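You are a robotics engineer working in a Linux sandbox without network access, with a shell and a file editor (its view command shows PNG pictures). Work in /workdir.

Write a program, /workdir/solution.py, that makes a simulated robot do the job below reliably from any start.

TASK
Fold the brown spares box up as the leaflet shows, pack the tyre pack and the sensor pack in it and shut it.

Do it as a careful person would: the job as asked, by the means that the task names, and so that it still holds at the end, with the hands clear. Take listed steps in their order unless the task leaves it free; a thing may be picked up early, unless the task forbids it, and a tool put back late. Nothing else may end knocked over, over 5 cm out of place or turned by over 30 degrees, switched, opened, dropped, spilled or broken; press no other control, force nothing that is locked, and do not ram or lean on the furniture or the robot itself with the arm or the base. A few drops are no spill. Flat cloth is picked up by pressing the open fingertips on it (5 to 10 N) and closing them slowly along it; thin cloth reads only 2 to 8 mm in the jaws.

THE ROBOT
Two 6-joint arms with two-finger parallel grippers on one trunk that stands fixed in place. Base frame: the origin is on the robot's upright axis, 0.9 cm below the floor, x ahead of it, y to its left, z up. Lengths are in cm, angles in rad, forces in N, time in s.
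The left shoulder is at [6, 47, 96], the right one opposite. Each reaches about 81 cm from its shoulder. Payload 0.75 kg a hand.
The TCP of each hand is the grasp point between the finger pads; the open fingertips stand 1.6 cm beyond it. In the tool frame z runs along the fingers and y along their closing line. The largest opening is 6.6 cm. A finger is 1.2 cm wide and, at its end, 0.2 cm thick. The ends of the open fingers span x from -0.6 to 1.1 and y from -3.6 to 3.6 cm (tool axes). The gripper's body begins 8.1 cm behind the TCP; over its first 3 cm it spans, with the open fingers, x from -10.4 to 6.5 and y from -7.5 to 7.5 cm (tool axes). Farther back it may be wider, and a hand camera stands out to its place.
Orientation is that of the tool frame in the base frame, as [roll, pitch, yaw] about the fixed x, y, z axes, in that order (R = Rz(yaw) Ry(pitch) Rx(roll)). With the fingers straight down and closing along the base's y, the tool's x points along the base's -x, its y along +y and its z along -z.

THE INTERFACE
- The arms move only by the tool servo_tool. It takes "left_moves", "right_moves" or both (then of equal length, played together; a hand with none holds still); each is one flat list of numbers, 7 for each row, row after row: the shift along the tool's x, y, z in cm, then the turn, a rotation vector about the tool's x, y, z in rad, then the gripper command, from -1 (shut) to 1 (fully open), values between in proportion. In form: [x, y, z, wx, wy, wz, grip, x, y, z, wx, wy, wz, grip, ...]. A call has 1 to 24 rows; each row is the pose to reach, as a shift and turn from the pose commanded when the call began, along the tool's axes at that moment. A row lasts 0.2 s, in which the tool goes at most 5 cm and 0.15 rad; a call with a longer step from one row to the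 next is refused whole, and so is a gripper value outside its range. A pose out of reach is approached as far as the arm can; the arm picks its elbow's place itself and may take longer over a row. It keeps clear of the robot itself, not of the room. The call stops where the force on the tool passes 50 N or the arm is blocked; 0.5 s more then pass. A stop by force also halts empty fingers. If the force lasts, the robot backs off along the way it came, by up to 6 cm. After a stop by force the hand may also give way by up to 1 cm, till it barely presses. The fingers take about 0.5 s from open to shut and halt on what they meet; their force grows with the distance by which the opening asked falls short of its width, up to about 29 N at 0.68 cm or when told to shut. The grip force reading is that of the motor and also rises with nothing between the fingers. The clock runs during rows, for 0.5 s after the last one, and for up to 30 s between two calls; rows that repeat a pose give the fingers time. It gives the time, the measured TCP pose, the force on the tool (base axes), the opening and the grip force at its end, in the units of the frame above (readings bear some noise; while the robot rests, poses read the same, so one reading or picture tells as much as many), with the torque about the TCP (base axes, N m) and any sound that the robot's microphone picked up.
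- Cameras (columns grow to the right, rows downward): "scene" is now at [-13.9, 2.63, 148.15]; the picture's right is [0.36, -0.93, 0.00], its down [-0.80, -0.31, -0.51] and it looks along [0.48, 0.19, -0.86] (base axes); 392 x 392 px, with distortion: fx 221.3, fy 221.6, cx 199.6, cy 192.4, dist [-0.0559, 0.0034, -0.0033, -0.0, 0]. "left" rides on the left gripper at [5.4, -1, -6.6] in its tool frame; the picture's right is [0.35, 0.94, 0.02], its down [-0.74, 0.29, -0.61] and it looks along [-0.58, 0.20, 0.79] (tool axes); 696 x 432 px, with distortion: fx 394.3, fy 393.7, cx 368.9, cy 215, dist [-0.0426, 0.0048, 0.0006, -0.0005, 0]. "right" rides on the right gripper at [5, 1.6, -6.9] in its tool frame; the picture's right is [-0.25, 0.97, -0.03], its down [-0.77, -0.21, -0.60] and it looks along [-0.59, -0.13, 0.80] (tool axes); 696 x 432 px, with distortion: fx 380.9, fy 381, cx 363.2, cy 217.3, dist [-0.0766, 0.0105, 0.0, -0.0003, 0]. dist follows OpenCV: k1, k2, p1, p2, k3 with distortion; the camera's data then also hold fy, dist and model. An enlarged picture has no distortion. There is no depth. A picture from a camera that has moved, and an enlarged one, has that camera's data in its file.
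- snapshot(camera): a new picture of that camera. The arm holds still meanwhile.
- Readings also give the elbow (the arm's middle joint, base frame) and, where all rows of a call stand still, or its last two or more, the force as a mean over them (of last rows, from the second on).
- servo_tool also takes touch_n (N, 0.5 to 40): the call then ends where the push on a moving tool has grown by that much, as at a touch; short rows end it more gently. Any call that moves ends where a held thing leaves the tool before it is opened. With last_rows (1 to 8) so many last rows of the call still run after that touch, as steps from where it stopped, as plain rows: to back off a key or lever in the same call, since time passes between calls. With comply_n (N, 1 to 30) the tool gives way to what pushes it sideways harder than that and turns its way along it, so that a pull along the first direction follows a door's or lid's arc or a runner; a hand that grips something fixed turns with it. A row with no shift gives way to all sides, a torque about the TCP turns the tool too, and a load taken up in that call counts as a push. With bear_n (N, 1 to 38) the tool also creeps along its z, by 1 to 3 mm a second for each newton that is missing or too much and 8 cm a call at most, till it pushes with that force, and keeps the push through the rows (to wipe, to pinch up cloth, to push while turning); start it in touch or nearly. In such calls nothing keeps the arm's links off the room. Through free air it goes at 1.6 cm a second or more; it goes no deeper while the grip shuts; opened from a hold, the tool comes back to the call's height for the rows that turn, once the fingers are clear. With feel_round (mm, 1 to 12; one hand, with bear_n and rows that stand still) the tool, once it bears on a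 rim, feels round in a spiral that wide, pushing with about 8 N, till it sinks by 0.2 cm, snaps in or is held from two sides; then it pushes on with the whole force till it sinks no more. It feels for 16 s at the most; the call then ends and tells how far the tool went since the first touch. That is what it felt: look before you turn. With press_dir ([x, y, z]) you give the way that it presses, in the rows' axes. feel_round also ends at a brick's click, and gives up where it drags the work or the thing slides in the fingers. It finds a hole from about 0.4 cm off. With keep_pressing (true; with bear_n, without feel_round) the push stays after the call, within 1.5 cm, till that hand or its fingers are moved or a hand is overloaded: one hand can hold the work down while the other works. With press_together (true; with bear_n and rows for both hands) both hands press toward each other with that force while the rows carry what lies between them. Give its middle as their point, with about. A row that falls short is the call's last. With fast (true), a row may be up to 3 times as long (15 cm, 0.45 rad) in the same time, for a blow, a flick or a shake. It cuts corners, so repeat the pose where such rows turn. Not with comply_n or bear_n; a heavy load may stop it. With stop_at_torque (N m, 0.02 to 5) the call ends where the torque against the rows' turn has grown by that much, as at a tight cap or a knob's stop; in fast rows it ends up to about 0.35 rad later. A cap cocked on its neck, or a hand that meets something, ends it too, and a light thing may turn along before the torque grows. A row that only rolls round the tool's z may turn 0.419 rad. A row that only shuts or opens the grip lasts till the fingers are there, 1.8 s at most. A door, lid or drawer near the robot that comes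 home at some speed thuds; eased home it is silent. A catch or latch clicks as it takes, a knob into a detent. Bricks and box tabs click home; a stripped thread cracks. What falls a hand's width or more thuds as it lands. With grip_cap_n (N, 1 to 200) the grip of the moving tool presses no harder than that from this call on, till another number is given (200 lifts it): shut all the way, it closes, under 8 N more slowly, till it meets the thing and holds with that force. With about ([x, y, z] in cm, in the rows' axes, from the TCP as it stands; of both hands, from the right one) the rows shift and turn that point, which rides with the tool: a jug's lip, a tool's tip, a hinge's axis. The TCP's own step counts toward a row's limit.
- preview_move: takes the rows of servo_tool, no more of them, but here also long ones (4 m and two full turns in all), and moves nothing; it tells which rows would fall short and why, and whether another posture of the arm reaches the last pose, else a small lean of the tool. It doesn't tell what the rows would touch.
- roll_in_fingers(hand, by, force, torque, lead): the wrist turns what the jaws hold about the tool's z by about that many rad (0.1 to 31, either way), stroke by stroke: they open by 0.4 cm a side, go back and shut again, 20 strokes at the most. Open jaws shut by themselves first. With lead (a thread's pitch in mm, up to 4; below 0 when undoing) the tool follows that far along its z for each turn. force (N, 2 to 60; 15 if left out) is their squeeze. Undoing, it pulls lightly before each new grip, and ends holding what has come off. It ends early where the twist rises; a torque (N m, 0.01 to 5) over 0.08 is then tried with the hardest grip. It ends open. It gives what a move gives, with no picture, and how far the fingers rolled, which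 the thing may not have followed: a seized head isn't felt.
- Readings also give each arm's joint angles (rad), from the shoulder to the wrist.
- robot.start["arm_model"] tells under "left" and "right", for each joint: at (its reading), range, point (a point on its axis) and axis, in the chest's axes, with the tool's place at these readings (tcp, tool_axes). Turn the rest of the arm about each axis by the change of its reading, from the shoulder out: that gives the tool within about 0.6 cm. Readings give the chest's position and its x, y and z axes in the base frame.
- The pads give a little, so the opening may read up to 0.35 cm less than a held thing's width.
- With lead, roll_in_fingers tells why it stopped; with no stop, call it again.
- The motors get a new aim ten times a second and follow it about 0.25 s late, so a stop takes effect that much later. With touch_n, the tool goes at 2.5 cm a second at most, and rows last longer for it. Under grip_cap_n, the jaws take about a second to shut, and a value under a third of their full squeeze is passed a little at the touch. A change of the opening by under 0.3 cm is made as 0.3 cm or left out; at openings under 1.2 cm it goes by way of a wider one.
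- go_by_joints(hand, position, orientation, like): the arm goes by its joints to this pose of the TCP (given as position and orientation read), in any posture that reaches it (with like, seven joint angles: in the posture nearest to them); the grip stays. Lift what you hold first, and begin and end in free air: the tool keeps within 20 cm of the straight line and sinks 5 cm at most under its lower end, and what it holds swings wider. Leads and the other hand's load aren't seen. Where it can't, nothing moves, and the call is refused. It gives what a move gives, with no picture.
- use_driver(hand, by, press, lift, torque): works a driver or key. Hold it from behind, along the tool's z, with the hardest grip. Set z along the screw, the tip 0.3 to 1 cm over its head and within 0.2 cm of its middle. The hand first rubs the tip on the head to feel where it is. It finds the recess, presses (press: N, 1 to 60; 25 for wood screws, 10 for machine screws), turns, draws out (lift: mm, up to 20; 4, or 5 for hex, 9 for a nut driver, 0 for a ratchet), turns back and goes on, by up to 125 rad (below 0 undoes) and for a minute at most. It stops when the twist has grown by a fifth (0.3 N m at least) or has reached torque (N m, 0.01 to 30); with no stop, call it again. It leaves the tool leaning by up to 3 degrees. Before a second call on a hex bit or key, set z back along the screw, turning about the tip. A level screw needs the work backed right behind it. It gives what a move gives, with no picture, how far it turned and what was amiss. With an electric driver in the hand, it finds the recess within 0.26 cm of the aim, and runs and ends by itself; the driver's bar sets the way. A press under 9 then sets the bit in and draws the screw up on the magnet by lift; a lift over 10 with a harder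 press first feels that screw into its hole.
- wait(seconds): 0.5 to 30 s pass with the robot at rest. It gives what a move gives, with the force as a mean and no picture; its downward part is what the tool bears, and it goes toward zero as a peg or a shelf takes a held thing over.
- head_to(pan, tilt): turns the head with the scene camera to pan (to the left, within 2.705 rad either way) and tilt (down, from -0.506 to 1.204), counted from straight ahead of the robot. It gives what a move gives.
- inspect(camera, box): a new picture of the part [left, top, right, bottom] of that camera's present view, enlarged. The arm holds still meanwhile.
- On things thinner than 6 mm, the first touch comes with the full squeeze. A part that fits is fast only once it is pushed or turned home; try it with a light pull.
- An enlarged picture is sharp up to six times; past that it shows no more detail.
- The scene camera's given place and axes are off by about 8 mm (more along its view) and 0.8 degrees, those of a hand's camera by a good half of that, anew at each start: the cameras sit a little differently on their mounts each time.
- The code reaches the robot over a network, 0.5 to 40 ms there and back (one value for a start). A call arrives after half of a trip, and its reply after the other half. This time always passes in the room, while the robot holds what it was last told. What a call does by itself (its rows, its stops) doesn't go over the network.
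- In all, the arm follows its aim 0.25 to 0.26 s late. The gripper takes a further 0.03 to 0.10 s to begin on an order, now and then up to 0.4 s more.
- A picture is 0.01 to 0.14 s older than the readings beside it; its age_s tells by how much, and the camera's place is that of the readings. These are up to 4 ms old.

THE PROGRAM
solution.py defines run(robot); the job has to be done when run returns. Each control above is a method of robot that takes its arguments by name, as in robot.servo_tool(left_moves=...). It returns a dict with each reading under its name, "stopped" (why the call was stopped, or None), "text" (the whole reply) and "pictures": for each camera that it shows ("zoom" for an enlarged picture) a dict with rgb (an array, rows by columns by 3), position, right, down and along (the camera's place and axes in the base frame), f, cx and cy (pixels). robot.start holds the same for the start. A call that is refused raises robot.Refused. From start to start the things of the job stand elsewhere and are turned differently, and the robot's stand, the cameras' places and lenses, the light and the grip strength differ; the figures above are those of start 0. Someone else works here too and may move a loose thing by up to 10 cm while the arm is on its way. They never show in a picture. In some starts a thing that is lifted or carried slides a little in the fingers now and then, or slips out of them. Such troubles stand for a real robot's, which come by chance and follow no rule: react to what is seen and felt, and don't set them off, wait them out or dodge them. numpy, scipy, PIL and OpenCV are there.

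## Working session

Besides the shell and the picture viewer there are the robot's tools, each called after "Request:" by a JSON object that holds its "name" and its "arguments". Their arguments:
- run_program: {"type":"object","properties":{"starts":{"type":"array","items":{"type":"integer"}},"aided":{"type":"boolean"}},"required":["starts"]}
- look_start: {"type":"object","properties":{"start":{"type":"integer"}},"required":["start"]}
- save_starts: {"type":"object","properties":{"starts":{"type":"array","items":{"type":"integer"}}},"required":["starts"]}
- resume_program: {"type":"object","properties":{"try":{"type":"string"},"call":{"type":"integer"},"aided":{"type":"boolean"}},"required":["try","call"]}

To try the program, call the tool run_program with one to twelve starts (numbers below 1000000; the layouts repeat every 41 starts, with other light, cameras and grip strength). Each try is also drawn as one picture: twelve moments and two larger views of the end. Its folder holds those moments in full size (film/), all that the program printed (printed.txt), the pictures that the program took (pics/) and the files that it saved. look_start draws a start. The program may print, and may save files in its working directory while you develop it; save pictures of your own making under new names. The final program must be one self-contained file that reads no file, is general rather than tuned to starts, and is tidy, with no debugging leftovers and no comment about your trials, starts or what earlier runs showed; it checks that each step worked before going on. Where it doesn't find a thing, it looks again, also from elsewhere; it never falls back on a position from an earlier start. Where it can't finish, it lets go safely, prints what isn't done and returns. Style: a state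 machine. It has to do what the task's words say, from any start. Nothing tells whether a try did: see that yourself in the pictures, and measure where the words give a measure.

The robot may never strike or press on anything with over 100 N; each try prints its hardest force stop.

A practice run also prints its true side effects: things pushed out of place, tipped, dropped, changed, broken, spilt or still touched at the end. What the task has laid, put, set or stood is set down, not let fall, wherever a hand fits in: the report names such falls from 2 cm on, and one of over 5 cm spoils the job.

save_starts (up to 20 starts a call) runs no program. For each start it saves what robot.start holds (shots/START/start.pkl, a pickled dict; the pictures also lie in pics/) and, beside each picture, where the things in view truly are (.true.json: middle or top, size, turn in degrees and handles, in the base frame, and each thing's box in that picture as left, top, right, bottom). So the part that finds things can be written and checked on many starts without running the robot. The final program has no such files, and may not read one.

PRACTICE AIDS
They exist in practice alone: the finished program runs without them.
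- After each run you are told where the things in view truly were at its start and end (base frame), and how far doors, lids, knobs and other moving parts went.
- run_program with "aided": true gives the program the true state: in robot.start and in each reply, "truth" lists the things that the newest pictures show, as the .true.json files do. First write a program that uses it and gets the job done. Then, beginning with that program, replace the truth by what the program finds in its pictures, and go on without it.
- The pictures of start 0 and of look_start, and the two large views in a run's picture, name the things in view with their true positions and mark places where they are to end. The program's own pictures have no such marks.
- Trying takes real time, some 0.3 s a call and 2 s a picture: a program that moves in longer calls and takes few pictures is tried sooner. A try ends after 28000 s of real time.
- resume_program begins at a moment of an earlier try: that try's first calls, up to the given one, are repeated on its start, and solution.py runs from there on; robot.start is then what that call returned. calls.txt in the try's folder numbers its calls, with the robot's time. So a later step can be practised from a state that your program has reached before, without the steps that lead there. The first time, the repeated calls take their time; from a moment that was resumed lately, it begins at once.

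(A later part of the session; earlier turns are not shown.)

```bash
cd /workdir; cat src/b_arm* src/f_rig*
```

```text
# ---------------------------------------------------------------- the arms

SIDE = {'left': 1, 'right': -1}
OTHER = {'left': 'right', 'right': 'left'}
JOINT_LOW = vec(-3.054, -1.815, 0.035, -3.054, -1.832, -3.054)
JOINT_HIGH = vec(3.054, 1.221, 3.106, 3.054, 2.199, 3.054)
UPPER_ARM, FOREARM, HAND = vec(6, 0, 30), 30.0, 20.0
FINGERTIP = vec(0.15, 0, 1.6)

# How far each soft joint gives: per N m of weight, per N m of push, and to its own friction.
JOINT_SAG = np.radians([0, 0.172, 0.11, 1.5, 0.85, 0])
JOINT_GIVE = np.radians([0.85, 0.25, 0.27, 1.5, 0.85, 2.5])
JOINT_LAG = np.radians([0.29, 0.62, 0.45, 0.1, 0.1, 0.33])
JOINT_REVERSAL_TORQUE = vec(0.15, 0.5, 0.35, 0.05, 0.05, 0.05)

# Outer corners of the gripper's body and the wrist, in tool axes from the fingertips.
HAND_HULL = np.array([[6.5, 0, -8.3], [-10.4, 2.2, -9.7], [-10.4, -2.2, -9.7], [-11, 0, -14],
                      *itertools.product((-2, 2), (-7.5, 7.5), (-9.7,)),
                      *itertools.product((-3, 3), (-3.5, 3.5), (-21.6,))])


def shoulder(hand):
    return vec(6, 47 * SIDE[hand], 96)


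def links(hand, joints):
    """The tool's frame, and a point on and the direction of each joint's axis."""
    roll = -SIDE[hand] * EZ
    spans = (0 * EZ, UPPER_ARM, FOREARM * EZ, 0 * EZ, 0 * EZ, HAND * EZ)
    p, R, points, axes = shoulder(hand), np.eye(3), [], []
    for axis, angle, span in zip((roll, EY, EY, roll, EY, roll), joints, spans):
        points.append(p)
        axes.append(R @ axis)
        R = R @ about(axis, angle)
        p = p + R @ span
    return Frame(p, R), np.array(points), np.array(axes)


def solve_arm(hand, tips, R):
    """Joint angles for fingertip poses (arrays of them too), and the reach left to spare."""
    roll = -SIDE[hand]
    wrist = tips - R @ (FINGERTIP + HAND * EZ) - shoulder(hand)
    upper, crank = norm(UPPER_ARM), np.arctan2(UPPER_ARM[0], UPPER_ARM[2])
    bend = np.arccos(np.clip(
        (norm(wrist) ** 2 - upper ** 2 - FOREARM ** 2) / (2 * upper * FOREARM), -1, 1))
    swing = np.arctan2(wrist[..., 1], wrist[..., 0])
    lift = (np.arctan2(norm(wrist[..., :2]), wrist[..., 2]) - crank
            - np.arctan2(FOREARM * np.sin(bend), upper + FOREARM * np.cos(bend)))
    rest = about(EY, -(lift + bend + crank)) @ about(EZ, -swing) @ R
    joints = np.stack([roll * swing, lift, bend + crank,
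                       roll * np.arctan2(rest[..., 1, 2], rest[..., 0, 2]),
                       np.arccos(np.clip(rest[..., 2, 2], -1, 1)),
                       roll * np.arctan2(rest[..., 2, 1], -rest[..., 2, 0])], -1)
    return joints, upper + FOREARM - norm(wrist)


def with_wrist_flipped(joints):
    """The other posture for the same pose: the wrist bent the other way."""
    return (joints * (1, 1, 1, 1, -1, 1) + np.pi * vec(1, 1, 1, 2, 1, 2)) % (2 * np.pi) - np.pi


def posture_margins(hand, tips, R):
    """Roughly how many cm a run of poses stays from full stretch, limits and a straight wrist.

    The run goes along the last axis of the poses. The margins are for the plain wrist, then for
    the flipped one.
    """
    plain, spare = solve_arm(hand, tips, R)
    common = np.minimum.reduce([spare - 0.6, 25 * (2.7 - plain[..., 2]), 15 * (plain[..., 4] - 0.1)])
    margins = []
    for joints in (plain, with_wrist_flipped(plain)):
        to_limit = np.minimum(joints - JOINT_LOW, JOINT_HIGH - joints).min(-1)
        wraps = np.ptp(joints, axis=-2).max(-1) > 4.5
        margins.append(np.minimum(common, 25 * (to_limit - 0.08)).min(-1) - 20 * wraps)
    return np.array(margins)


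def weight_torques(tool, points, axes):
    top, elbow, wrist = points[0], points[2], points[3]
    masses = [(1, (top + elbow) / 2, 0.8), (2, elbow + 0.35 * (wrist - elbow), 0.35),
              (3, elbow + 0.8 * (wrist - elbow), 0.45), (4, wrist + tool.R @ vec(0, 0, 4), 0.2),
              (5, wrist + tool.R @ vec(-1.5, 0, 9), 0.6)]
    torques = np.zeros(6)
    for joint, centre, kg in masses:
        torques[:joint + 1] -= np.cross(axes, centre - points)[:joint + 1, 2] * kg * 0.0981
    return torques


def attitude(heading, tilt, bank=0):
    """Fingers down with their tips leading toward `heading` by `tilt`, and to its left by `bank`.

    The jaws close across the heading.
    """
    return turn(EZ, heading) @ turn(EX, bank) @ turn(EY, 180 - tilt)


def tip_drop(R):
    """How far the lowest corner of a leaning fingertip lies under its middle."""
    return 0.45 * abs(R[2, 0]) + 0.2 * abs(R[2, 1])


@dataclass(frozen=True)
class Key:
    """A key pose: the point between the fingertips, the tool's axes, its opening and its push."""
    p: np.ndarray
    R: np.ndarray
    opening: float = 0.0
    push: np.ndarray = field(default_factory=lambda: np.zeros(3))

    def placed(self, frame):
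        return Key(frame(self.p), frame.R @ self.R, self.opening, frame.R @ self.push)

    def pushing(self, *push):
        return replace(self, push=vec(*push))

    def opened(self, opening):
        return Key(self.p, self.R, opening)

    def raised_to(self, height):
        return Key(vec(*self.p[:2], height), self.R, self.opening)

    def toward(self, other, part):
        return Key(self.p + part * (other.p - self.p),
                   self.R @ rotation(part * rotvec(self.R.T @ other.R)),
                   self.opening + part * (other.opening - self.opening),
                   self.push + part * (other.push - self.push))


def stacked(keys):
    return np.array([key.p for key in keys]), np.array([key.R for key in keys])


class Arm:
    """One arm's calibration, and the commands that bring its true fingertips to a key pose."""

    def __init__(self, hand):
        self.hand = hand
        self.zero_errors = np.zeros(6)
        self.camera_error = np.zeros(6)
        self.read_joints = self.aimed_joints = self.commanded = self.key = None
        self.friction_side = np.zeros(6)
        self.flipped = False

    def tool(self):
        return links(self.hand, self.read_joints + self.zero_errors)[0]

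    def choose_wrist(self, keys):
        plain, flipped = posture_margins(self.hand, *stacked(keys))
        self.flipped = plain < min(flipped, 2.5)

    def joints_for(self, key):
        joints, spare = solve_arm(self.hand, key.p, key.R)
        joints = (with_wrist_flipped(joints) if self.flipped else joints) - self.zero_errors
        if spare <= 0 or (joints < JOINT_LOW).any() or (joints > JOINT_HIGH).any():
            raise Trouble(f'the {self.hand} hand cannot reach {key.p.round(1)}')
        return joints

    def command_for(self, key, push_change=np.zeros(3)):
        """The tool pose to ask for, so that weight, friction and push leave the tips at `key`."""
        joints = self.joints_for(key)
        tool, points, axes = links(self.hand, joints)
        levers = np.cross(axes, tool(FINGERTIP) - points) / 100
        drive = ((joints - self.aimed_joints) / np.radians(0.08)
                 + levers @ push_change / JOINT_REVERSAL_TORQUE)
        self.friction_side = np.clip(self.friction_side + drive, -1, 1)
        self.aimed_joints = joints
        return links(self.hand, joints - JOINT_SAG * weight_torques(tool, points, axes)
                     + JOINT_LAG * self.friction_side + JOINT_GIVE * (levers @ key.push))[0]


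# ---------------------------------------------------------------- moving and looking

FULL_OPENING = 6.6
FULL_GRIP = 200
ROWS_PER_CALL = 24


@dataclass(frozen=True)
class Fly:
    """A hand goes through free air to a key pose."""
    hand: str
    key: Key

    @property
    def paths(self):
        return {self.hand: [self.key]}


@dataclass(frozen=True)
class Move:
    """Hands follow key poses together, in rows of at most `stride` cm and `swing` degrees."""
    paths: dict
    stride: float = 1.5
    swing: float = 5.2
    still_rows: int = 1
    dwell: float = 0.0
    grip: float = FULL_GRIP
    carrying: bool = False


@dataclass(frozen=True)
class Check:
    """The job makes sure of something, by its method of this name, before the script goes on."""
    name: str
    paths: dict = field(default_factory=dict)


def move(hand, *keys, **manner):
    return Move({hand: keys}, **manner)


def keys_of(script, hand):
    return [key for step in script for key in step.paths.get(hand, ())]


def placed(script, frame):
    """A script whose key poses are given in a frame, taken to that frame's parent."""
    return [Fly(step.hand, step.key.placed(frame)) if isinstance(step, Fly) else
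            replace(step, paths={hand: [key.placed(frame) for key in path]
                                 for hand, path in step.paths.items()}) for step in script]


def parked(hand):
    return Key(vec(31, 50 * SIDE[hand], 98), attitude(0, 0))


class Rig:
    """The robot, with its arms and its cameras corrected as far as they are calibrated."""

    def __init__(self, robot):
        self.robot = robot
        self.arms = {hand: Arm(hand) for hand in SIDE}
        self.room = self.overview = self.readings = None
        self.scene_error = BASE
        self.card_colours = {}
        self.clicks = 0
        self.note(robot.start)

    def note(self, reply):
        if 'left_position' in reply:
            self.readings = reply
            for hand, arm in self.arms.items():
                arm.read_joints = np.delete(reply[f'{hand}_joint angles'], 2)
        self.clicks += sum(line.count('click') for line in re.findall('heard:.*', reply['text']))

    def call(self, control, **arguments):
        try:
            reply = getattr(self.robot, control)(**arguments)
        except self.robot.Refused as refusal:
            raise Trouble(f'{control} was refused: {refusal}') from None
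        self.note(reply)
        return reply

    def tips(self, hand):
        """Where the fingertips are now."""
        tool = self.arms[hand].tool()
        return Key(tool(FINGERTIP), tool.R, max(self.readings[f'{hand}_width'], 0))

    def flight_margin(self, hand, stations):
        """By how much a way in joint angles keeps clear, or at least as clear as its ends."""
        way = np.concatenate([np.linspace(a, b, 9) for a, b in zip(stations, stations[1:])])
        hull = np.array([links(hand, joints)[0](FINGERTIP + np.r_[HAND_HULL, [[0, 0, 0]]])
                         for joints in way + self.arms[hand].zero_errors])
        margins = (self.room.off_leaflet(hull).min(1) - 4,
                   hull[..., 2].min(1) - self.room.height - 10)
        return min(margin.min() - min(0, margin[0], margin[-1]) + 0.5 for margin in margins)

    def route(self, hand, goal):
        start = self.arms[hand].read_joints
        if self.room is None or self.flight_margin(hand, [start, goal]) > 0:
            return []
        bends = itertools.product((0, 0.15, -0.15), (0, -0.15, -0.3, -0.5), (0, 0.25, 0.5))
        for bend in sorted(bends, key=norm):
            station = np.clip((start + goal) / 2 + (*bend, 0, 0, 0), JOINT_LOW, JOINT_HIGH)
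            if self.flight_margin(hand, [start, station, goal]) > 0:
                return [station]
        raise Trouble(f'the {hand} hand has no clear way')

    def fly(self, hand, key, keys_to_come=()):
        arm = self.arms[hand]
        arm.choose_wrist([key, *keys_to_come])
        goal = arm.joints_for(key)
        for joints in [*self.route(hand, goal), goal]:
            arm.aimed_joints, arm.key = arm.read_joints, None
            tool = arm.command_for(key) if joints is goal else links(hand, joints)[0]
            reply = self.call('go_by_joints', hand=hand, position=tool.p.tolist(),
                              orientation=Rotation.from_matrix(tool.R).as_euler('xyz').tolist(),
                              like=np.insert(joints, 2, 0).tolist())
            if reply['stopped']:
                raise Trouble(reply['stopped'])
        arm.commanded, arm.key = tool, key.opened(self.tips(hand).opening)

    def take_over(self, hand):
        """Goes on from where the hand is, after a stop has dropped its last command."""
        arm = self.arms[hand]
        arm.commanded = links(hand, arm.read_joints)[0]
        if arm.key is None:
            arm.key, arm.aimed_joints = self.tips(hand), arm.read_joints

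    def rows_for(self, step):
        """For each row, each moving hand's tool pose to ask for and its opening."""
        rows = []
        for index in range(max(map(len, step.paths.values()))):
            legs = {hand: (self.arms[hand].key, path[min(index, len(path) - 1)])
                    for hand, path in step.paths.items()}
            count = max(1, *(int(np.ceil(max(
                norm(b.p - a.p) / step.stride, np.degrees(norm(rotvec(a.R.T @ b.R))) / step.swing,
                norm(b.push - a.push) / 6) - 1e-6)) for a, b in legs.values()))
            for part in np.arange(1, count + 1) / count:
                rows.append({})
                for hand, (a, b) in legs.items():
                    key, arm = a.toward(b, part), self.arms[hand]
                    push_change = (b.push - a.push) / count * (norm(b.p - a.p) < 0.01)
                    rows[-1][hand], arm.key = (arm.command_for(key, push_change), key.opening), b
        return rows + rows[-1:] * step.still_rows

    def eased(self, rows):
        """The rows, with more put in wherever one lies too far from the one before."""
        last, result = {hand: self.arms[hand].commanded for hand in rows[0]}, []
        for row in rows:
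            changes = {hand: last[hand].change_to(tool) for hand, (tool, _) in row.items()}
            count = 1 + int(max(max(norm(c[:3]) / 4.5, norm(c[3:]) / 8.4) for c in changes.values()))
            result += [{hand: (last[hand].nudged(changes[hand] * part / count), row[hand][1])
                        for hand in row} for part in range(1, count + 1)]
            last = {hand: tool for hand, (tool, _) in row.items()}
        return result

    def resumed(self, rows):
        """The rows to go on with after a stop, which has also eased a hand that only holds."""
        busy = {hand: (arm.commanded, arm.key.opening) for hand, arm in self.arms.items()
                if hand in rows[0] or not self.is_parked(hand)}
        for hand in busy:
            self.take_over(hand)
        return self.eased([{**busy, **row} for row in rows])

    def follow(self, step):
        rows = self.eased(self.rows_for(step))
        while rows:
            batch, moves = rows[:ROWS_PER_CALL], {}
            for hand in batch[0]:
                arm, numbers = self.arms[hand], []
                for tool, opening in (row[hand] for row in batch):
                    change = arm.commanded.change_to(tool)
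                    numbers += [*change[:3], *np.radians(change[3:]),
                                np.clip(2 * opening / FULL_OPENING - 1, -1, 1)]
                moves[f'{hand}_moves'], arm.commanded = list(map(float, numbers)), batch[-1][hand][0]
            stopped = self.call('servo_tool', grip_cap_n=step.grip, **moves)['stopped']
            if stopped and (step.carrying or 'held thing' not in stopped):
                raise Trouble(stopped)
            if stopped:
                at_row = re.search(r'row (\d+)', stopped)
                rows = self.resumed(rows[(int(at_row[1]) if at_row else len(batch)) - 1:])
            else:
                rows = rows[ROWS_PER_CALL:]
        if step.dwell:
            self.call('wait', seconds=float(np.clip(step.dwell, 0.5, 30)))

    def play(self, script, checker=None):
        for step in script:
            if isinstance(step, Check):
                getattr(checker, step.name)()
            elif isinstance(step, Fly):
                self.fly(step.hand, step.key, keys_of(script, step.hand))
            else:
                self.follow(step)

    def is_parked(self, hand):
        return norm(self.tips(hand).p - parked(hand).p) < 4

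    def back_off(self, hand):
        """Eases the hand's push and its grip, and draws it out the way that its fingers point."""
        self.arms[hand].key = None
        self.take_over(hand)
        now = self.arms[hand].key
        gripping = now.opening > 0.15 and self.readings[f'{hand}_grasp_force'] > 2
        loose = now.opened(min(now.opening + 1.5 * gripping, FULL_OPENING))
        for back, up in ((14, 0), (8, 4), (0, 10), (3, 3)):
            out = replace(loose, p=loose.p - back * loose.R[:, 2] + up * EZ)
            if self.room.hand_margin(hand, *stacked([out])) > 0:
                return self.follow(move(hand, loose, loose, loose, out))

    def cover_arms(self, picture):
        for hand, arm in self.arms.items():
            tool, points, _ = links(hand, arm.read_joints + arm.zero_errors)
            scale = picture.focal[0] / norm(tool.p - picture.camera.p)
            picture.cover(tool(FINGERTIP + np.r_[HAND_HULL, [[0, 3.6, 0], [0, -3.6, 0]]]), int(1.5 * scale))
            picture.cover(points[2:4], int(6 * scale))

    def park(self):
        for hand in SIDE:
            if not self.is_parked(hand):
                self.fly(hand, parked(hand))

    def look_around(self):
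        self.overview = Picture(self.call('snapshot', camera='scene')['pictures']['scene'])
        self.overview.camera @= self.scene_error
        return self.overview

    def look_at(self, points, border):
        """An enlarged scene picture of the points, with a border in cm."""
        pixels = self.overview.project(np.concatenate(
            [points + border * way for way in (EX, -EX, EY, -EY)]))
        size = self.overview.rgb.shape[0]
        half = min(np.ptp(pixels, axis=0).max(), size) / 2
        middle = np.clip((pixels.min(0) + pixels.max(0)) / 2, half, size - half)
        part = [int(edge) for edge in (*(middle - half), *(middle + half))]
        picture = Picture(self.call('inspect', camera='scene', box=part)['pictures']['zoom'])
        picture.camera @= self.scene_error
        return picture

    def look_from(self, hand):
        """A picture from a hand's camera with the fingers covered, and the camera's given mount."""
        picture = Picture(self.call('snapshot', camera=hand)['pictures'][hand])
        arm, half = self.arms[hand], self.tips(hand).opening / 2
        mount = links(hand, arm.read_joints)[0].inverse() @ picture.camera
        picture.camera = (arm.tool() @ mount).nudged(arm.camera_error)
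        tip, middle, root = (list(itertools.product(width, (half, outside), [depth]))
                             for width, outside, depth in (((-0.6, 1.1), half + 0.3, 1.6),
                                                           ((-1.6, 2.0), half + 2.4, -3.4),
                                                           ((-2.0, 2.4), 0.6 * half + 4, -5)))
        for side, corners in itertools.product((1, -1), (tip + middle, middle + root)):
            picture.cover(arm.tool()(corners * vec(1, side, 1)), 18)
        return picture, mount
```

```bash
cd /workdir; cat src/d_see* src/e_room* src/g_calib*
```

```text
# ---------------------------------------------------------------- seeing

PLATFORM_EDGE, PLATFORM_TOP = 17.7, 83.0
CAMERA_DOUBT = vec(0.8, 0.8, 1.3, 0.8, 0.8, 0.8)


class Picture:
    """A picture with its lens and its camera's frame (x right, y down, z ahead)."""

    def __init__(self, data):
        axes = np.stack([data['right'], data['down'], data['along']], 1)
        self.camera = Frame(vec(*data['position']), rotation(rotvec(axes)))
        self.focal = vec(data['f'], data.get('fy', data['f']))
        self.centre = vec(data['cx'], data['cy'])
        self.distortion = vec(*data.get('dist', np.zeros(5)))
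        self.rgb = cv2.GaussianBlur(np.asarray(data['rgb'], np.float32), (0, 0), 0.7)
        red, green, blue = np.moveaxis(np.log(self.rgb + 6), -1, 0)
        self.redness, self.blueness, self.light = red - green, blue - green, (red + green) / 2
        self.warmth = self.redness - 0.35 * self.blueness
        self.covered = np.zeros(red.shape, np.float32)

    def project(self, points, camera=None):
        local = (camera or self.camera).local(points)
        flat = local[..., :2] / np.maximum(local[..., 2:], 0.5)
        k1, k2, p1, p2, _ = self.distortion
        x, y = np.moveaxis(np.clip(flat, -1.4, 1.4), -1, 0)
        r2 = np.minimum(x * x + y * y, 2)
        skew = np.stack([2 * p1 * x * y + p2 * (r2 + 2 * x * x),
                         p1 * (r2 + 2 * y * y) + 2 * p2 * x * y], -1)
        return (flat * (1 + k1 * r2 + k2 * r2 * r2)[..., None] + skew) * self.focal + self.centre

    def edge_axes(self, points, out):
        """For points on edges: their pixels, and unit steps along the edges and out across them."""
        pixels, directions = self.project(points), np.cross(out, points - self.camera.p)
        along = self.project(points + 0.05 * directions / norm(directions)[:, None]) - pixels
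        along /= norm(along)[:, None] + 1e-9
        normals = along[:, ::-1] * (1, -1)
        outward = (normals * (self.project(points + 0.05 * out) - pixels)).sum(1)
        return pixels, along, normals * np.sign(outward)[:, None]

    def on_level(self, pixels, height):
        """The points at this height that the pixels show."""
        flat = (np.asarray(pixels, float) - self.centre) / self.focal
        flat = cv2.undistortPoints(flat.reshape(-1, 1, 2), np.eye(3), self.distortion)[:, 0]
        rays = np.c_[flat, np.ones(len(flat))] @ self.camera.R.T
        return self.camera.p + rays * (height - self.camera.p[2]) / rays[:, 2:]

    @staticmethod
    def read(image, pixels, outside=0):
        grid = np.asarray(pixels, np.float32).reshape(len(pixels), -1, 2)
        values = cv2.remap(image, grid, None, cv2.INTER_LINEAR, borderValue=outside)
        return values.reshape(pixels.shape[:-1])

    def shows(self, points):
        """Whether points are in the picture, and hidden by neither the platform nor the fingers."""
        eye = self.camera.p
        part = (PLATFORM_TOP - points[..., 2]) / max(eye[2] - points[..., 2].max(), 1)
        behind = points[..., 0] + np.minimum(part * (eye[0] - points[..., 0]), 0) < PLATFORM_EDGE + 1
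        return ~behind & (self.read(self.covered, self.project(points), outside=1) < 0.01)

    def cover(self, corners, margin):
        hull = cv2.convexHull(np.clip(self.project(corners), -5000, 5000).astype(np.int32))
        cv2.fillPoly(self.covered, [hull], 1)
        cv2.polylines(self.covered, [hull], True, 1, 2 * margin)


def level_grid(x_range, y_range, height, cell):
    x, y = np.meshgrid(np.arange(*x_range, cell), np.arange(*y_range, cell), indexing='ij')
    return np.stack([x, y, np.full(x.shape, height)], -1)


def disc(radius):
    return cv2.getStructuringElement(cv2.MORPH_ELLIPSE, (2 * radius + 1,) * 2)


def search_place(picture, image, outline_at, place, reach, swing, cell=0.4):
    """The place, within a reach and a swing, where the image drops most across an outline."""
    x, y, z = place.p
    eye, radius = picture.camera.p, 46
    span = reach + radius
    grid = level_grid((x - span, x + span), (y - span, y + span), z, cell)
    seen = cv2.erode(picture.shows(grid).astype(np.uint8), disc(3))
    plan = cv2.GaussianBlur(picture.read(image, picture.project(grid)), (0, 0), 1.2)
    slope = np.stack(np.gradient(plan), -1) * seen[..., None]
    slope = cv2.GaussianBlur(slope / (norm(slope)[..., None] + 0.03), (0, 0), 1).astype(np.float32)
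    size, matches = int(2 * radius / cell), []
    for yaw in place.yaw + np.arange(-swing, swing + 1, 2):
        points, out = outline_at(Frame.level(x, y, z, yaw))
        rays = np.stack([points, points + 0.2 * out]) - eye
        on, off = (eye + rays * (z - eye[2]) / rays[..., 2:])[..., :2]
        cells = np.clip(np.round((on - (x, y) + radius) / cell).astype(int), 0, size - 1)
        stencil = np.zeros((size, size, 2), np.float32)
        np.add.at(stencil, tuple(cells.T), (on - off) / norm(on - off)[:, None] / len(on))
        _, score, _, (j, i) = cv2.minMaxLoc(cv2.matchTemplate(slope, stencil, cv2.TM_CCORR))
        matches.append((score, x + i * cell - reach, y + j * cell - reach, z, yaw))
    return Frame.level(*max(matches)[1:])


def search_box(picture, box, reach, swing, names=PANELS):
    return box.at(search_place(picture, picture.warmth,
                               lambda place: box.at(place).silhouette(picture.camera.p, names),
                               box.place, reach, swing))


class Edges:
    """Where a picture shows the card to end, within some pixels of where its edges should be.

    The step in warmth marks an edge, and the step in `image` tells its exact place.
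    """

    def __init__(self, picture, image, points, out, within):
        seen = picture.shows(points)
        points, out = points[seen], out[seen]
        if len(points) < 30:
            raise Trouble('too little of the box is in view')
        pixels, along, normals = picture.edge_axes(points, out)
        steps = np.arange(-within - 2, within + 2.1, 0.5)
        lines = pixels[:, None] + normals[:, None] * steps[:, None]

        def drop_in(values, span):
            return np.mean([picture.read(values, lines + (aside * along - span * normals)[:, None])
                            - picture.read(values, lines + (aside * along + span * normals)[:, None])
                            for aside in (-1.5, 0, 1.5)], 0)

        drop, rows = drop_in(image, 1.25), np.arange(len(points))
        marked = np.maximum(drop_in(picture.warmth, 2.5), drop_in(picture.warmth, 6)) > 0.07
        peak = 1 + (drop * marked * (1 - 0.4 * abs(steps) / within))[:, 1:-1].argmax(1)
        before, top, after = (drop[rows, peak + k] for k in (-1, 0, 1))
        offsets = steps[peak] + np.clip((before - after) / (before - 2 * top + after - 1e-9), -1, 1) / 4
        found = marked[rows, peak] & (top > 0.05)
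        self.picture, self.expected = picture, len(points)
        self.points, self.normals = points[found], normals[found]
        self.pixels = (pixels + normals * offsets[:, None])[found]

    def misses(self, camera):
        return ((self.picture.project(self.points, camera) - self.pixels) * self.normals).sum(1)

    def agreement(self, camera):
        """The share of the expected edges that were found where they belong."""
        return (abs(self.misses(camera)) < 1.5).sum() / self.expected


def fit_box(picture, box, names=PANELS):
    """The box placed exactly on its outline in the picture, and how well they agree."""
    for within in (8, 4, 3):
        edges = Edges(picture, picture.warmth, *box.silhouette(picture.camera.p, names), within)
        place = box.place

        def moved(change):
            return place.nudged(vec(change[0], change[1], 0, 0, 0, change[2]))

        def camera(change):
            return place @ moved(change).inverse() @ picture.camera

        fit = least_squares(lambda change: np.r_[edges.misses(camera(change)), change],
                            np.zeros(3), loss='cauchy', f_scale=within / 4)
        box = box.at(moved(fit.x))
    return box, edges.agreement(camera(fit.x))


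def fit_camera(picture, place, ranges):
    """Moves the picture's camera to where a flat blank at this place looks as it does.

    Gives the edges' agreement and the information that they hold on the camera's pose.
    """
    given, points = picture.camera, place(TOP_EDGES[0])
    out = np.cross(TOP_EDGES[1] @ place.R.T, given.p - points)
    out, red = out / norm(out)[:, None], picture.rgb[..., 0] / 255
    for within in ranges:
        edges, camera = Edges(picture, red, points, out, within), picture.camera

        def misses(change):
            moved = camera.nudged(change)
            return np.r_[edges.misses(moved), 0.1 * within * given.change_to(moved) / CAMERA_DOUBT]

        fit = least_squares(misses, np.zeros(6), loss='cauchy', f_scale=within / 5)
        picture.camera = camera.nudged(fit.x)
    return edges.agreement(picture.camera), fit.jac.T @ fit.jac


def locate_camera(picture, blank):
    """Finds the true pose of a picture's camera from the flat blank that it shows."""
    apparent = search_box(picture, blank, reach=8, swing=8)
    picture.camera = blank.place @ apparent.place.inverse() @ picture.camera
    fit_camera(picture, blank.place, (28, 18, 10))
    return fit_camera(picture, blank.place, (6, 3, 2))


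# ---------------------------------------------------------------- the table and what stands on it

LEAFLET_HALF_WIDTH, LEAFLET_DEPTH, LEAFLET_HEIGHT, LEAFLET_LEAN = 21.0, 19.3, 26.5, 27.0
PACK_HEIGHT = 1.8
PACK_SIZES = {'sensor pack': (7.0, 4.5), 'tyre pack': (9.8, 5.0)}


def hull_of(points, tolerance=0.3):
    """The outline round points as seen from above, counterclockwise."""
    hull = cv2.convexHull(np.asarray(points, np.float32)[:, :2].copy())
    return cv2.approxPolyDP(hull, tolerance, True)[:, 0].astype(float)


def depth_inside(outline, points):
    edges = np.roll(outline, -1, 0) - outline
    inward = edges[:, ::-1] * (-1, 1) / norm(edges)[:, None]
    return (points[..., :2] @ inward.T - (outline * inward).sum(1)).min(-1)


@dataclass
class Room:
    """The table's height and outline, and the leaflet's frame at the middle of its foot."""
    height: float
    table: np.ndarray
    leaflet: Frame

    def off_leaflet(self, points):
        back, aside, _ = np.moveaxis(self.leaflet.local(points), -1, 0)
        up = points[..., 2] - self.height
        return np.maximum.reduce([up * sind(LEAFLET_LEAN) - back * cosd(LEAFLET_LEAN),
                                  abs(aside) - LEAFLET_HALF_WIDTH, up - LEAFLET_HEIGHT,
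                                  back - LEAFLET_DEPTH])

    def hand_margin(self, hand, tips, R):
        """How many cm a run of fingertip poses has to spare, in the arm's reach and in the room."""
        hull = tips[..., None, :] + HAND_HULL @ np.swapaxes(R, -1, -2)
        platform = np.maximum(hull[..., 0] - PLATFORM_EDGE, hull[..., 2] - PLATFORM_TOP - 2) - 0.3
        clear = np.minimum(np.minimum(platform, self.off_leaflet(hull) - 1).min(-1),
                           self.off_leaflet(tips) - 2)
        return np.minimum(posture_margins(hand, tips, R).max(0), clear.min(-1))


def find_leaflet(picture, height):
    def outline_at(place):
        slope = vec(sind(LEAFLET_LEAN), 0, cosd(LEAFLET_LEAN))
        edge = [(aside * EY, -slope) for aside in np.arange(-20, 20.1, 0.5)]
        edge += [(s * LEAFLET_HALF_WIDTH * EY + up * slope, s * EY)
                 for s in (-1, 1) for up in np.arange(1, 18, 0.5)]
        points, out = zip(*edge)
        return place(points), np.array(out) @ place.R.T

    blue = picture.rgb[..., 2].copy()
    table = picture.read(blue, picture.project(level_grid((28, 60), (-30, 55), height, 2)))
    paleness = 0.3 * np.log(np.maximum(blue, np.percentile(table, 30)))
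    place = Frame.level(62, 15, height, 0)
    for reach, swing in ((28, 40), (12, 6), (3, 4)):
        place = search_place(picture, paleness, outline_at, place, reach, swing)
    return place


def find_table(picture, height):
    """The outline of the green top, counterclockwise, as far as it is in view."""
    grid = level_grid((12, 90), (-80, 95), height, 0.5)
    redness = cv2.medianBlur(picture.read(picture.redness, picture.project(grid)), 5)
    seen = picture.shows(grid)
    middle = seen & (abs(grid[..., 0] - 45) < 18) & (abs(grid[..., 1] - 15) < 48)
    green = seen & (redness < np.percentile(redness[middle], 20) + 0.11)
    green = cv2.morphologyEx(green.astype(np.uint8), cv2.MORPH_OPEN, disc(2))
    _, blobs = cv2.connectedComponents(green)
    return hull_of(grid[(green > 0) & np.isin(blobs, blobs[middle])], 1.0)


def find_room(picture, blank):
    height = blank.place.p[2]
    table = find_table(picture, height)
    picture.cover(blank.rims()[0], 2)
    return Room(height, table, find_leaflet(picture, height))


@dataclass(frozen=True)
class Pack:
    """A pack's frame under its middle, with x along its length, and its length and width."""
    place: Frame
    size: np.ndarray

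    def corners(self):
        signs = np.array(list(itertools.product((-0.5, 0.5), (-0.5, 0.5), (0, 1))))
        return self.place(signs * (*self.size, PACK_HEIGHT))


def card_colour(picture, blank):
    """The redness and blueness of the card, as this picture's camera sees it."""
    points = blank.place(level_grid((-7, 8), (-18, 30), CARD, 1))
    pixels = picture.project(points)
    return [np.median(picture.read(image, pixels)[picture.shows(points)])
            for image in (picture.redness, picture.blueness)]


def pack_patches(picture, name, card):
    """The pixels of the few largest patches that have a pack's colour: orange or violet."""
    redness, blueness = picture.redness - card[0], picture.blueness - card[1]
    if name == 'tyre pack':
        mask = (redness > 0.17) & (redness - blueness > 0.7)
    else:
        mask = (blueness > 0.55) & (blueness - redness > 0.55) & (redness > -0.2)
    mask = cv2.morphologyEx(mask.astype(np.uint8), cv2.MORPH_OPEN, np.ones((2, 2)), anchor=(0, 0))
    mask = np.roll(mask, (1, 1), (0, 1))
    patches = cv2.connectedComponents(cv2.dilate(mask, disc(6)))[1] * mask
    return [np.argwhere(patches == patch)[:, ::-1].astype(np.float32)
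            for patch in 1 + np.argsort(-np.bincount(patches.ravel())[1:])[:3]]


def fit_pack(picture, patch, name, height):
    """The pack whose outline fits round a patch of pixels, or None."""
    ways = np.stack([cosd(np.arange(0, 360, 7.5)), sind(np.arange(0, 360, 7.5))])
    reach, usual = (patch @ ways).max(0) + 1, vec(*PACK_SIZES[name])
    middle = picture.on_level(patch, height + PACK_HEIGHT).mean(0)
    scale = norm(middle - picture.camera.p) / picture.focal[0]

    def pack_of(values):
        return Pack(Frame.level(values[0], values[1], height, values[2]), values[3:])

    def misses(values):
        shown = (picture.project(pack_of(values).corners()) @ ways).max(0)
        return np.r_[scale * (shown - reach), 0.3 * (values[3:] - usual)]

    fit = min((least_squares(misses, vec(*middle[:2], yaw, *usual), x_scale=(1, 1, 15, 1, 1))
               for yaw in range(0, 180, 45)), key=lambda fit: fit.cost)
    return pack_of(fit.x) if fit.cost < 3 and abs(fit.x[3:] - usual).max() < 1.8 else None


# ---------------------------------------------------------------- calibration on the flat blank

VIEWS_PER_HAND = 10
ERROR_SPREAD = vec(1.5, 1.5, 1.5, 3, 3, 3, 0.4, 0.4, 0.6, 0.5, 0.5, 0.5)
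POSE_SCATTER = vec(0.04, 0.04, 0.04, 0.1, 0.1, 0.1)


@dataclass
class Sighting:
    """A hand's camera as the blank shows it to stand, in the box frame, at the read joints."""
    hand: str
    joints: np.ndarray
    mount: Frame
    camera: Frame
    weight: np.ndarray


def viewpoints(hand, mount, place, room):
    """Safe poses that show the blank and tell the most about the arm's errors, as a short tour."""
    options = []
    for along, aside, tilt, roll, distance in itertools.product(
            (-10, 0, 10, 22), (-35, 0, 35), (5, 28, 50), range(-150, 151, 50), (21, 28)):
        target = place(vec(0, along, 0))
        R = attitude(bearing(target - shoulder(hand)) + aside, tilt) @ turn(EZ, roll)
        gaze = R @ mount.R[:, 2]
        eye = target - distance * gaze
        key = Key(eye + R @ (FINGERTIP - mount.p), R)
        hull = np.r_[key.p + HAND_HULL @ R.T, [key.p]]
        if (gaze[2] < -0.62 and hull[:, 2].min() > room.height + 8 and key.p[0] > 24
                and room.off_leaflet(hull).min() > 6 and room.hand_margin(hand, *stacked([key])) > 2
                and posture_margins(hand, *stacked([key]))[0] > 2.5):
            joints = solve_arm(hand, key.p, R)[0]
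            _, points, axes = links(hand, joints)
            by_joint = np.r_[np.radians(np.cross(axes, eye - points)).T, axes.T]
            effect = np.c_[by_joint, np.kron(np.eye(2), R @ mount.R), np.eye(6)[:, [0, 1, 2, 5]]]
            options.append((key, joints, effect / POSE_SCATTER[:, None]))
    if len(options) < VIEWS_PER_HAND:
        raise Trouble(f'the {hand} hand cannot look at the blank')
    known, chosen = np.diag(np.r_[ERROR_SPREAD, 3, 3, 3, 3] ** -2.0), []
    for _ in range(VIEWS_PER_HAND):
        gains = np.linalg.slogdet([known + effect.T @ effect for *_, effect in options])[1]
        chosen.append(options.pop(gains.argmax()))
        known = known + chosen[-1][2].T @ chosen[-1][2]
    return [key for key, joints, _ in sorted(chosen, key=lambda option: option[1][5])]


def sight_blank(rig, hand, box):
    picture, mount = rig.look_from(hand)
    agreement, information = locate_camera(picture, box)
    if agreement < 0.6:
        raise Trouble('the blank is not clear in the picture')
    rig.card_colours[hand] = card_colour(picture, box)
    spread = 4 * np.linalg.inv(information) + np.diag(POSE_SCATTER ** 2)
    return Sighting(hand, rig.arms[hand].read_joints, mount, box.place.inverse() @ picture.camera,
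                    np.linalg.cholesky(np.linalg.inv(spread)).T)


def adjust(sightings, place):
    """The arms' errors and the blank's place that explain the sightings, and each one's misfit."""
    def unpack(values):
        return (dict(zip(SIDE, values[4:].reshape(2, 12))),
                place.nudged(vec(*values[:3], 0, 0, values[3])))

    def misses(values):
        errors, blank = unpack(values)
        return np.array([s.weight @ (blank @ s.camera).change_to(
            (links(s.hand, s.joints + np.radians(errors[s.hand][:6]))[0] @ s.mount)
            .nudged(errors[s.hand][6:])) for s in sightings])

    spread = np.r_[5, 5, 5, 5, ERROR_SPREAD, ERROR_SPREAD]
    fit = least_squares(lambda values: np.r_[misses(values).ravel(), values / spread], np.zeros(28))
    return *unpack(fit.x), np.sqrt((misses(fit.x) ** 2).mean(1))


def calibrate_arms(rig, box):
    """Finds the errors of the arms' joints and cameras, and gives the blank's true place."""
    sightings = []
    for hand in SIDE:
        rig.play([Fly(hand, parked(hand)), move(hand, parked(hand).opened(FULL_OPENING))])
        for key in viewpoints(hand, rig.look_from(hand)[1], box.place, rig.room):
            try:
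                rig.fly(hand, key)
                rig.call('wait', seconds=0.5)
                sightings.append(sight_blank(rig, hand, box))
            except Trouble as trouble:
                print(f'one view is left out: {trouble}')
        rig.park()
    while min(sum(s.hand == hand for s in sightings) for hand in SIDE) >= 6:
        errors, place, misfits = adjust(sightings, box.place)
        if misfits.max() < 2.5:
            for hand, arm in rig.arms.items():
                arm.zero_errors, arm.camera_error = np.radians(errors[hand][:6]), errors[hand][6:]
            return box.at(place)
        del sightings[misfits.argmax()]
    raise Trouble('the views of the blank disagree')
```

```bash
cd /workdir/dev; ls; for f in mk rs o f x2.py x3.py p1.py p2.py L.py ed.py; do echo "=== $f"; cat $f; done; ls /tmp/data | head -100
```

```text
L.py
c1.py
e1.py
e2.py
e3.py
ed.py
f
fit0.py
lib0.py
lib1.py
lib2.py
mk
o
o2
p1.py
p2.py
plat.pkl
r.py
r_full.py
rooms.pkl
rs
s1.py
s2.py
s3.py
s4.py
s5.py
s6.py
t1.py
t2.py
t3.py
t4.py
t5.py
u.py
v.py
x1.py
x2.py
x3.py
z_dev.py
=== mk
#!/bin/bash
# mk: final program; mk dev [extra files]: with the development wrapper
cd /workdir; cat src/[a-y]_*.py > solution.py
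if [ "$1" = dev ]; then shift; cd dev; cat z_dev.py "$@" >> ../solution.py; fi
python3 -c "compile(open('/workdir/solution.py').read(),'s','exec')"
=== rs
#!/usr/bin/env python3
# rs run call 'python settings' [extra files]: a dev build that goes on from a saved state (run '-' for none)
import sys,glob,pickle,subprocess
run,call,code,*extra=sys.argv[1:]
subprocess.run(['/workdir/dev/mk','dev',*extra])
with open('/workdir/solution.py','a') as f:
    if run!='-':
        d=glob.glob(f'/workdir/runs/{run}*')[0]; g=glob.glob(f'/tmp/data/{run}*.st') or [d+'/states.pkl']; S=pickle.load(open(g[0],'rb'))
        f.write(f'\nDEV.resume={S[int(call)]!r}\nDEV.n={call}\n'); print(d)
    f.write('\n'+code+'\n')
=== o
#!/bin/bash
# o [n] [lines]: print out.txt of the last n runs, and keep their logs in /tmp/data
mkdir -p /tmp/data
for r in $(ls -d /workdir/runs/* | tail -${1:-1}); do b=$(basename $r); echo "== $b"; [ -f $r/log.pkl ] && mv $r/log.pkl /tmp/data/$b.pkl; [ -f $r/states.pkl ] && mv $r/states.pkl /tmp/data/$b.st; cut -c1-220 $r/out.txt | head -${2:-70}; done
=== f
#!/usr/bin/env python3
# f run [cols] [size] [slice] [note]: contact sheet of a run's film pictures
import sys; sys.path.insert(0,'/workdir/dev')
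from L import *
a=sys.argv[1:]+[None]*5; S=int(a[2] or 300); ims=[]
for name,Lg in logs(a[0]):
    E=[e for e in Lg if e['note'] and e['note'][0]==(a[4] or 'film')]
    if a[3]: E=eval('E['+a[3]+']') if ':' in a[3] else [e for e in E if e['n'] in eval(a[3]+',')]
    for e in E:
        im=cv2.resize(e['pic']['rgb'],(S,S),interpolation=cv2.INTER_AREA if S<392 else cv2.INTER_CUBIC); cv2.putText(im,str(e['n']),(3,14),0,.5,(255,255,0)); ims.append(im)
sheet(ims,int(a[1] or 5),'/tmp/a.png'); print(len(ims))
=== x2.py

def see_angles(s):
    DEV.note=('see_angles', s.fold_name, s.pack_name, list(s.unsure))
    lid=any(n in carried_by('back wall') for n in s.unsure)
    b=s.box; names=carried_by('back wall') if lid else [n for n in PANELS if n not in carried_by('back wall')]
    s.rig.look_at(b.rims(names)[0],3)
    for n in s.unsure:
        if tname(n) not in DEV.seen: DEV.note=('extra',); s.rig.look_at(b.frames[n](PANELS[n].outline),5)
    s.box=b.folded(true_angles())
Job.see_angles=see_angles
def cpu(s):
    DEV.note=('check_pack_unmoved', s.fold_name, s.pack_name, (s.packs[s.pack_name].place.p,s.packs[s.pack_name].place.yaw,s.packs[s.pack_name].size))
    s.rig.look_from(next(hand for hand in SIDE if not s.rig.is_parked(hand))); s.rig.look_at(s.packs[s.pack_name].corners(), 12)
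    if norm((DEV.T[s.pack_name]['centre']-s.packs[s.pack_name].place.p)[:2])>1.5: raise Trouble('pack moved')
Job.check_pack_unmoved=cpu
=== x3.py

def _exp(s):
    print('at', s.box.place.p, s.box.place.yaw); DEV.state='exp'; DEV.exp(s); raise Halt
_exp.__name__='decide'; Job.decide=_exp
def P(s,*steps):
    s.rig.play(placed(steps,s.box.place),s)
def D(s,h):
    return ((s.rig.tips(h).p - s.rig.arms[h].key.p) @ s.box.place.R).round(2)
DEV.halt=True
=== p1.py
import sys; sys.path.insert(0,'/workdir/dev')
from L import *
R=pickle.load(open('/workdir/dev/rooms.pkl','rb'))
for i in map(int,sys.argv[1:]):
    bp,by,table,lp,ly,pk=R[i]
    if i==18: lp,ly=(72.2,-.4,74),-6
    if i==14: lp,ly=(53,18,74),-15
    room=Room(bp[2],table,Frame.level(*lp,ly)); t0=time.time(); pl=Planner(room); box=Box(Frame.level(*bp,by)); names=list(FOLDS)
    packs=[Pack(tplace(t),vec(*t['size'][:2])) for t in pk.values()]; o=[]
    for k,n in enumerate(names):
        p=pl.place_for(names[k:],box,packs)
        if p is not box.place: o.append('[%s: %.0f %.0f %.0f]'%(n,*p.p[:2],p.yaw)); box=box.at(p)
        sc=list(FOLDS[n].scripts()); c=script_costs(sc,room,[p])[:,0]; m=script_margin(sc[c.argmin()],room,[p])[0]
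        if c.argmin()>3 or m<1.5 or pl.cost(n,[p])[0]>3: o.append('%s:%d/%.1f/%.0f'%(''.join(w[0] for w in n.split()),c.argmin(),m,pl.cost(n,[p])[0]))
        box=box.folded(FOLDS[n].leaves)
    print(i,bp[:2],by,'%.0fs'%(time.time()-t0),*o,flush=True)
=== p2.py
from L import *
R=pickle.load(open('/workdir/dev/rooms.pkl','rb'))
def room(i): r=R[i]; return Room(r[0],r[1],Frame(*r[2]) if isinstance(r[2],tuple) else Frame(r[2],r[3]))
if __name__=='__main__':
    rm=room(1); pl=Planner(rm); places=[Frame.level(x,y,rm.height,w) for x,y,w in ((40,-4,-6),(38,-4,0),(36,-4,0),(40,-8,0),(40,0,6))]
    for n,S in pl.scripts.items():
        if len(sys.argv)>1 and not re.search(sys.argv[1],n): continue
        for sc in S[:3]:
            low=min((k.p+HAND_HULL@k.R.T)[:,2].min() for h in SIDE for k in keys_of(sc,h))
            P=placed(sc,places[0]); print(n,'low %.1f'%low,script_margin(sc,rm,places).round(1),[posture_margins(h,*stacked(keys_of(P,h))).round(1) for h in SIDE if keys_of(P,h)])
=== L.py
# loads the program's sources for offline work
import sys,glob,pickle,json,os,time,types
sys.path.insert(0,'/workdir/dev')
from u import load,sheet
for _f in sorted(glob.glob('/workdir/src/[a-y]_*.py')): exec(compile(open(_f).read(),_f,'exec'))
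np.set_printoptions(precision=2,suppress=True,linewidth=170)
if os.path.exists('/tmp/a.png'): os.remove('/tmp/a.png')
def draw(pic,*sets,scale=1):
    im=np.clip(pic.rgb*(1-.3*pic.covered[...,None]*vec(0,1,1)),0,255).astype(np.uint8); im=cv2.resize(im,None,fx=scale,fy=scale,interpolation=cv2.INTER_CUBIC)
    for P,c in zip(sets,[(255,0,0),(0,0,255),(255,255,0),(0,255,255),(255,0,255)]):
        for x in pic.project(P): cv2.circle(im,tuple(np.clip(((x+.5)*scale-.5)*8,-9999,99999).round().astype(int).tolist()),7,c,-1,cv2.LINE_AA,3)
    return im
def truth(i):
    T={}
    for f in glob.glob(f'/workdir/shots/{i}/pics/*.true.json'):
        for t in json.load(open(f))['things']: T[t['name']]=t
    return T
def tplace(t,dz=None): return Frame.level(*t['centre'][:2],t['foot_top_z'][0],t['yaw'])
def logs(pat):
    for f in sorted(glob.glob(f'/tmp/data/{pat}*.pkl')):
        L=pickle.load(open(f,'rb'))
        for e in L:
            e['cam'],p=list(e['pics'].items())[0]; p['rgb']=cv2.imdecode(p['rgb'],1); e['pic']=p; e['note']=e['note'] or ('',)
        yield os.path.basename(f)[:-4],L
class DEV: T={}; seen=[]
_s=open('/workdir/dev/z_dev.py').read(); exec(_s[_s.index('def true_place'):_s.index('_run =')])
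def tp(e): DEV.T=e['T']; DEV.seen=e['seen']; return true_place()
def fake(e,cal=False):
    r=dict(e['readings']); r['pictures']={e['cam']:e['pic']}
    rig=Rig(types.SimpleNamespace(start=r,snapshot=lambda **k:r,Refused=KeyError))
    if cal:
        for h,a in rig.arms.items(): a.zero_errors,a.camera_error=e['cal'][h]
    return rig
def spic(e):
    p=Picture(e['pic']); p.camera=p.camera@Frame(*e['se2']) if 'se2' in e else Frame(*e['scene_error'])@p.camera; return p
def ebox(e): return Box(Frame.level(*e['box'][0],e['box'][1]),e['box'][2])
=== ed.py
class F:
    def __init__(s,n):
        import glob; s.p=(glob.glob(f'/workdir/src/{n}_*.py') or [f'/workdir/dev/{n}'])[0]; s.s=open(s.p).read()
    def __enter__(s): return s
    def __exit__(s,t,*a):
        if t is None: open(s.p,'w').write(s.s)
    def sub(s,a,b):
        assert s.s.count(a)==1,(s.s.count(a),a); s.s=s.s.replace(a,b)
    def between(s,a,b,new):
        i=s.s.index(a); j=s.s.index(b,i) if b else len(s.s); s.s=s.s[:i]+new+s.s[j:]
056_start18.pkl
056_start2.pkl
057_start18.pkl
058_start18.pkl
059_start18.pkl
059_start18.st
059_start2.pkl
059_start2.st
060_start18.pkl
060_start18.st
061_start18.pkl
061_start18.st
062_start18.pkl
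062_start18.st
063_start18.pkl
063_start18.st
064_start18.pkl
064_start18.st
065_start18.pkl
065_start18.st
066_start18.pkl
066_start18.st
067_start18.pkl
067_start18.st
068_start0.pkl
068_start0.st
068_start1.pkl
068_start1.st
068_start2.pkl
068_start2.st
068_start3.pkl
068_start3.st
068_start4.pkl
068_start4.st
068_start5.pkl
068_start5.st
069_start1.pkl
069_start1.st
070_start5.pkl
070_start5.st
071_start1.pkl
071_start1.st
072_start1.pkl
072_start1.st
073_start1.pkl
073_start1.st
074_start1.pkl
074_start1.st
075_start5.pkl
075_start5.st
```

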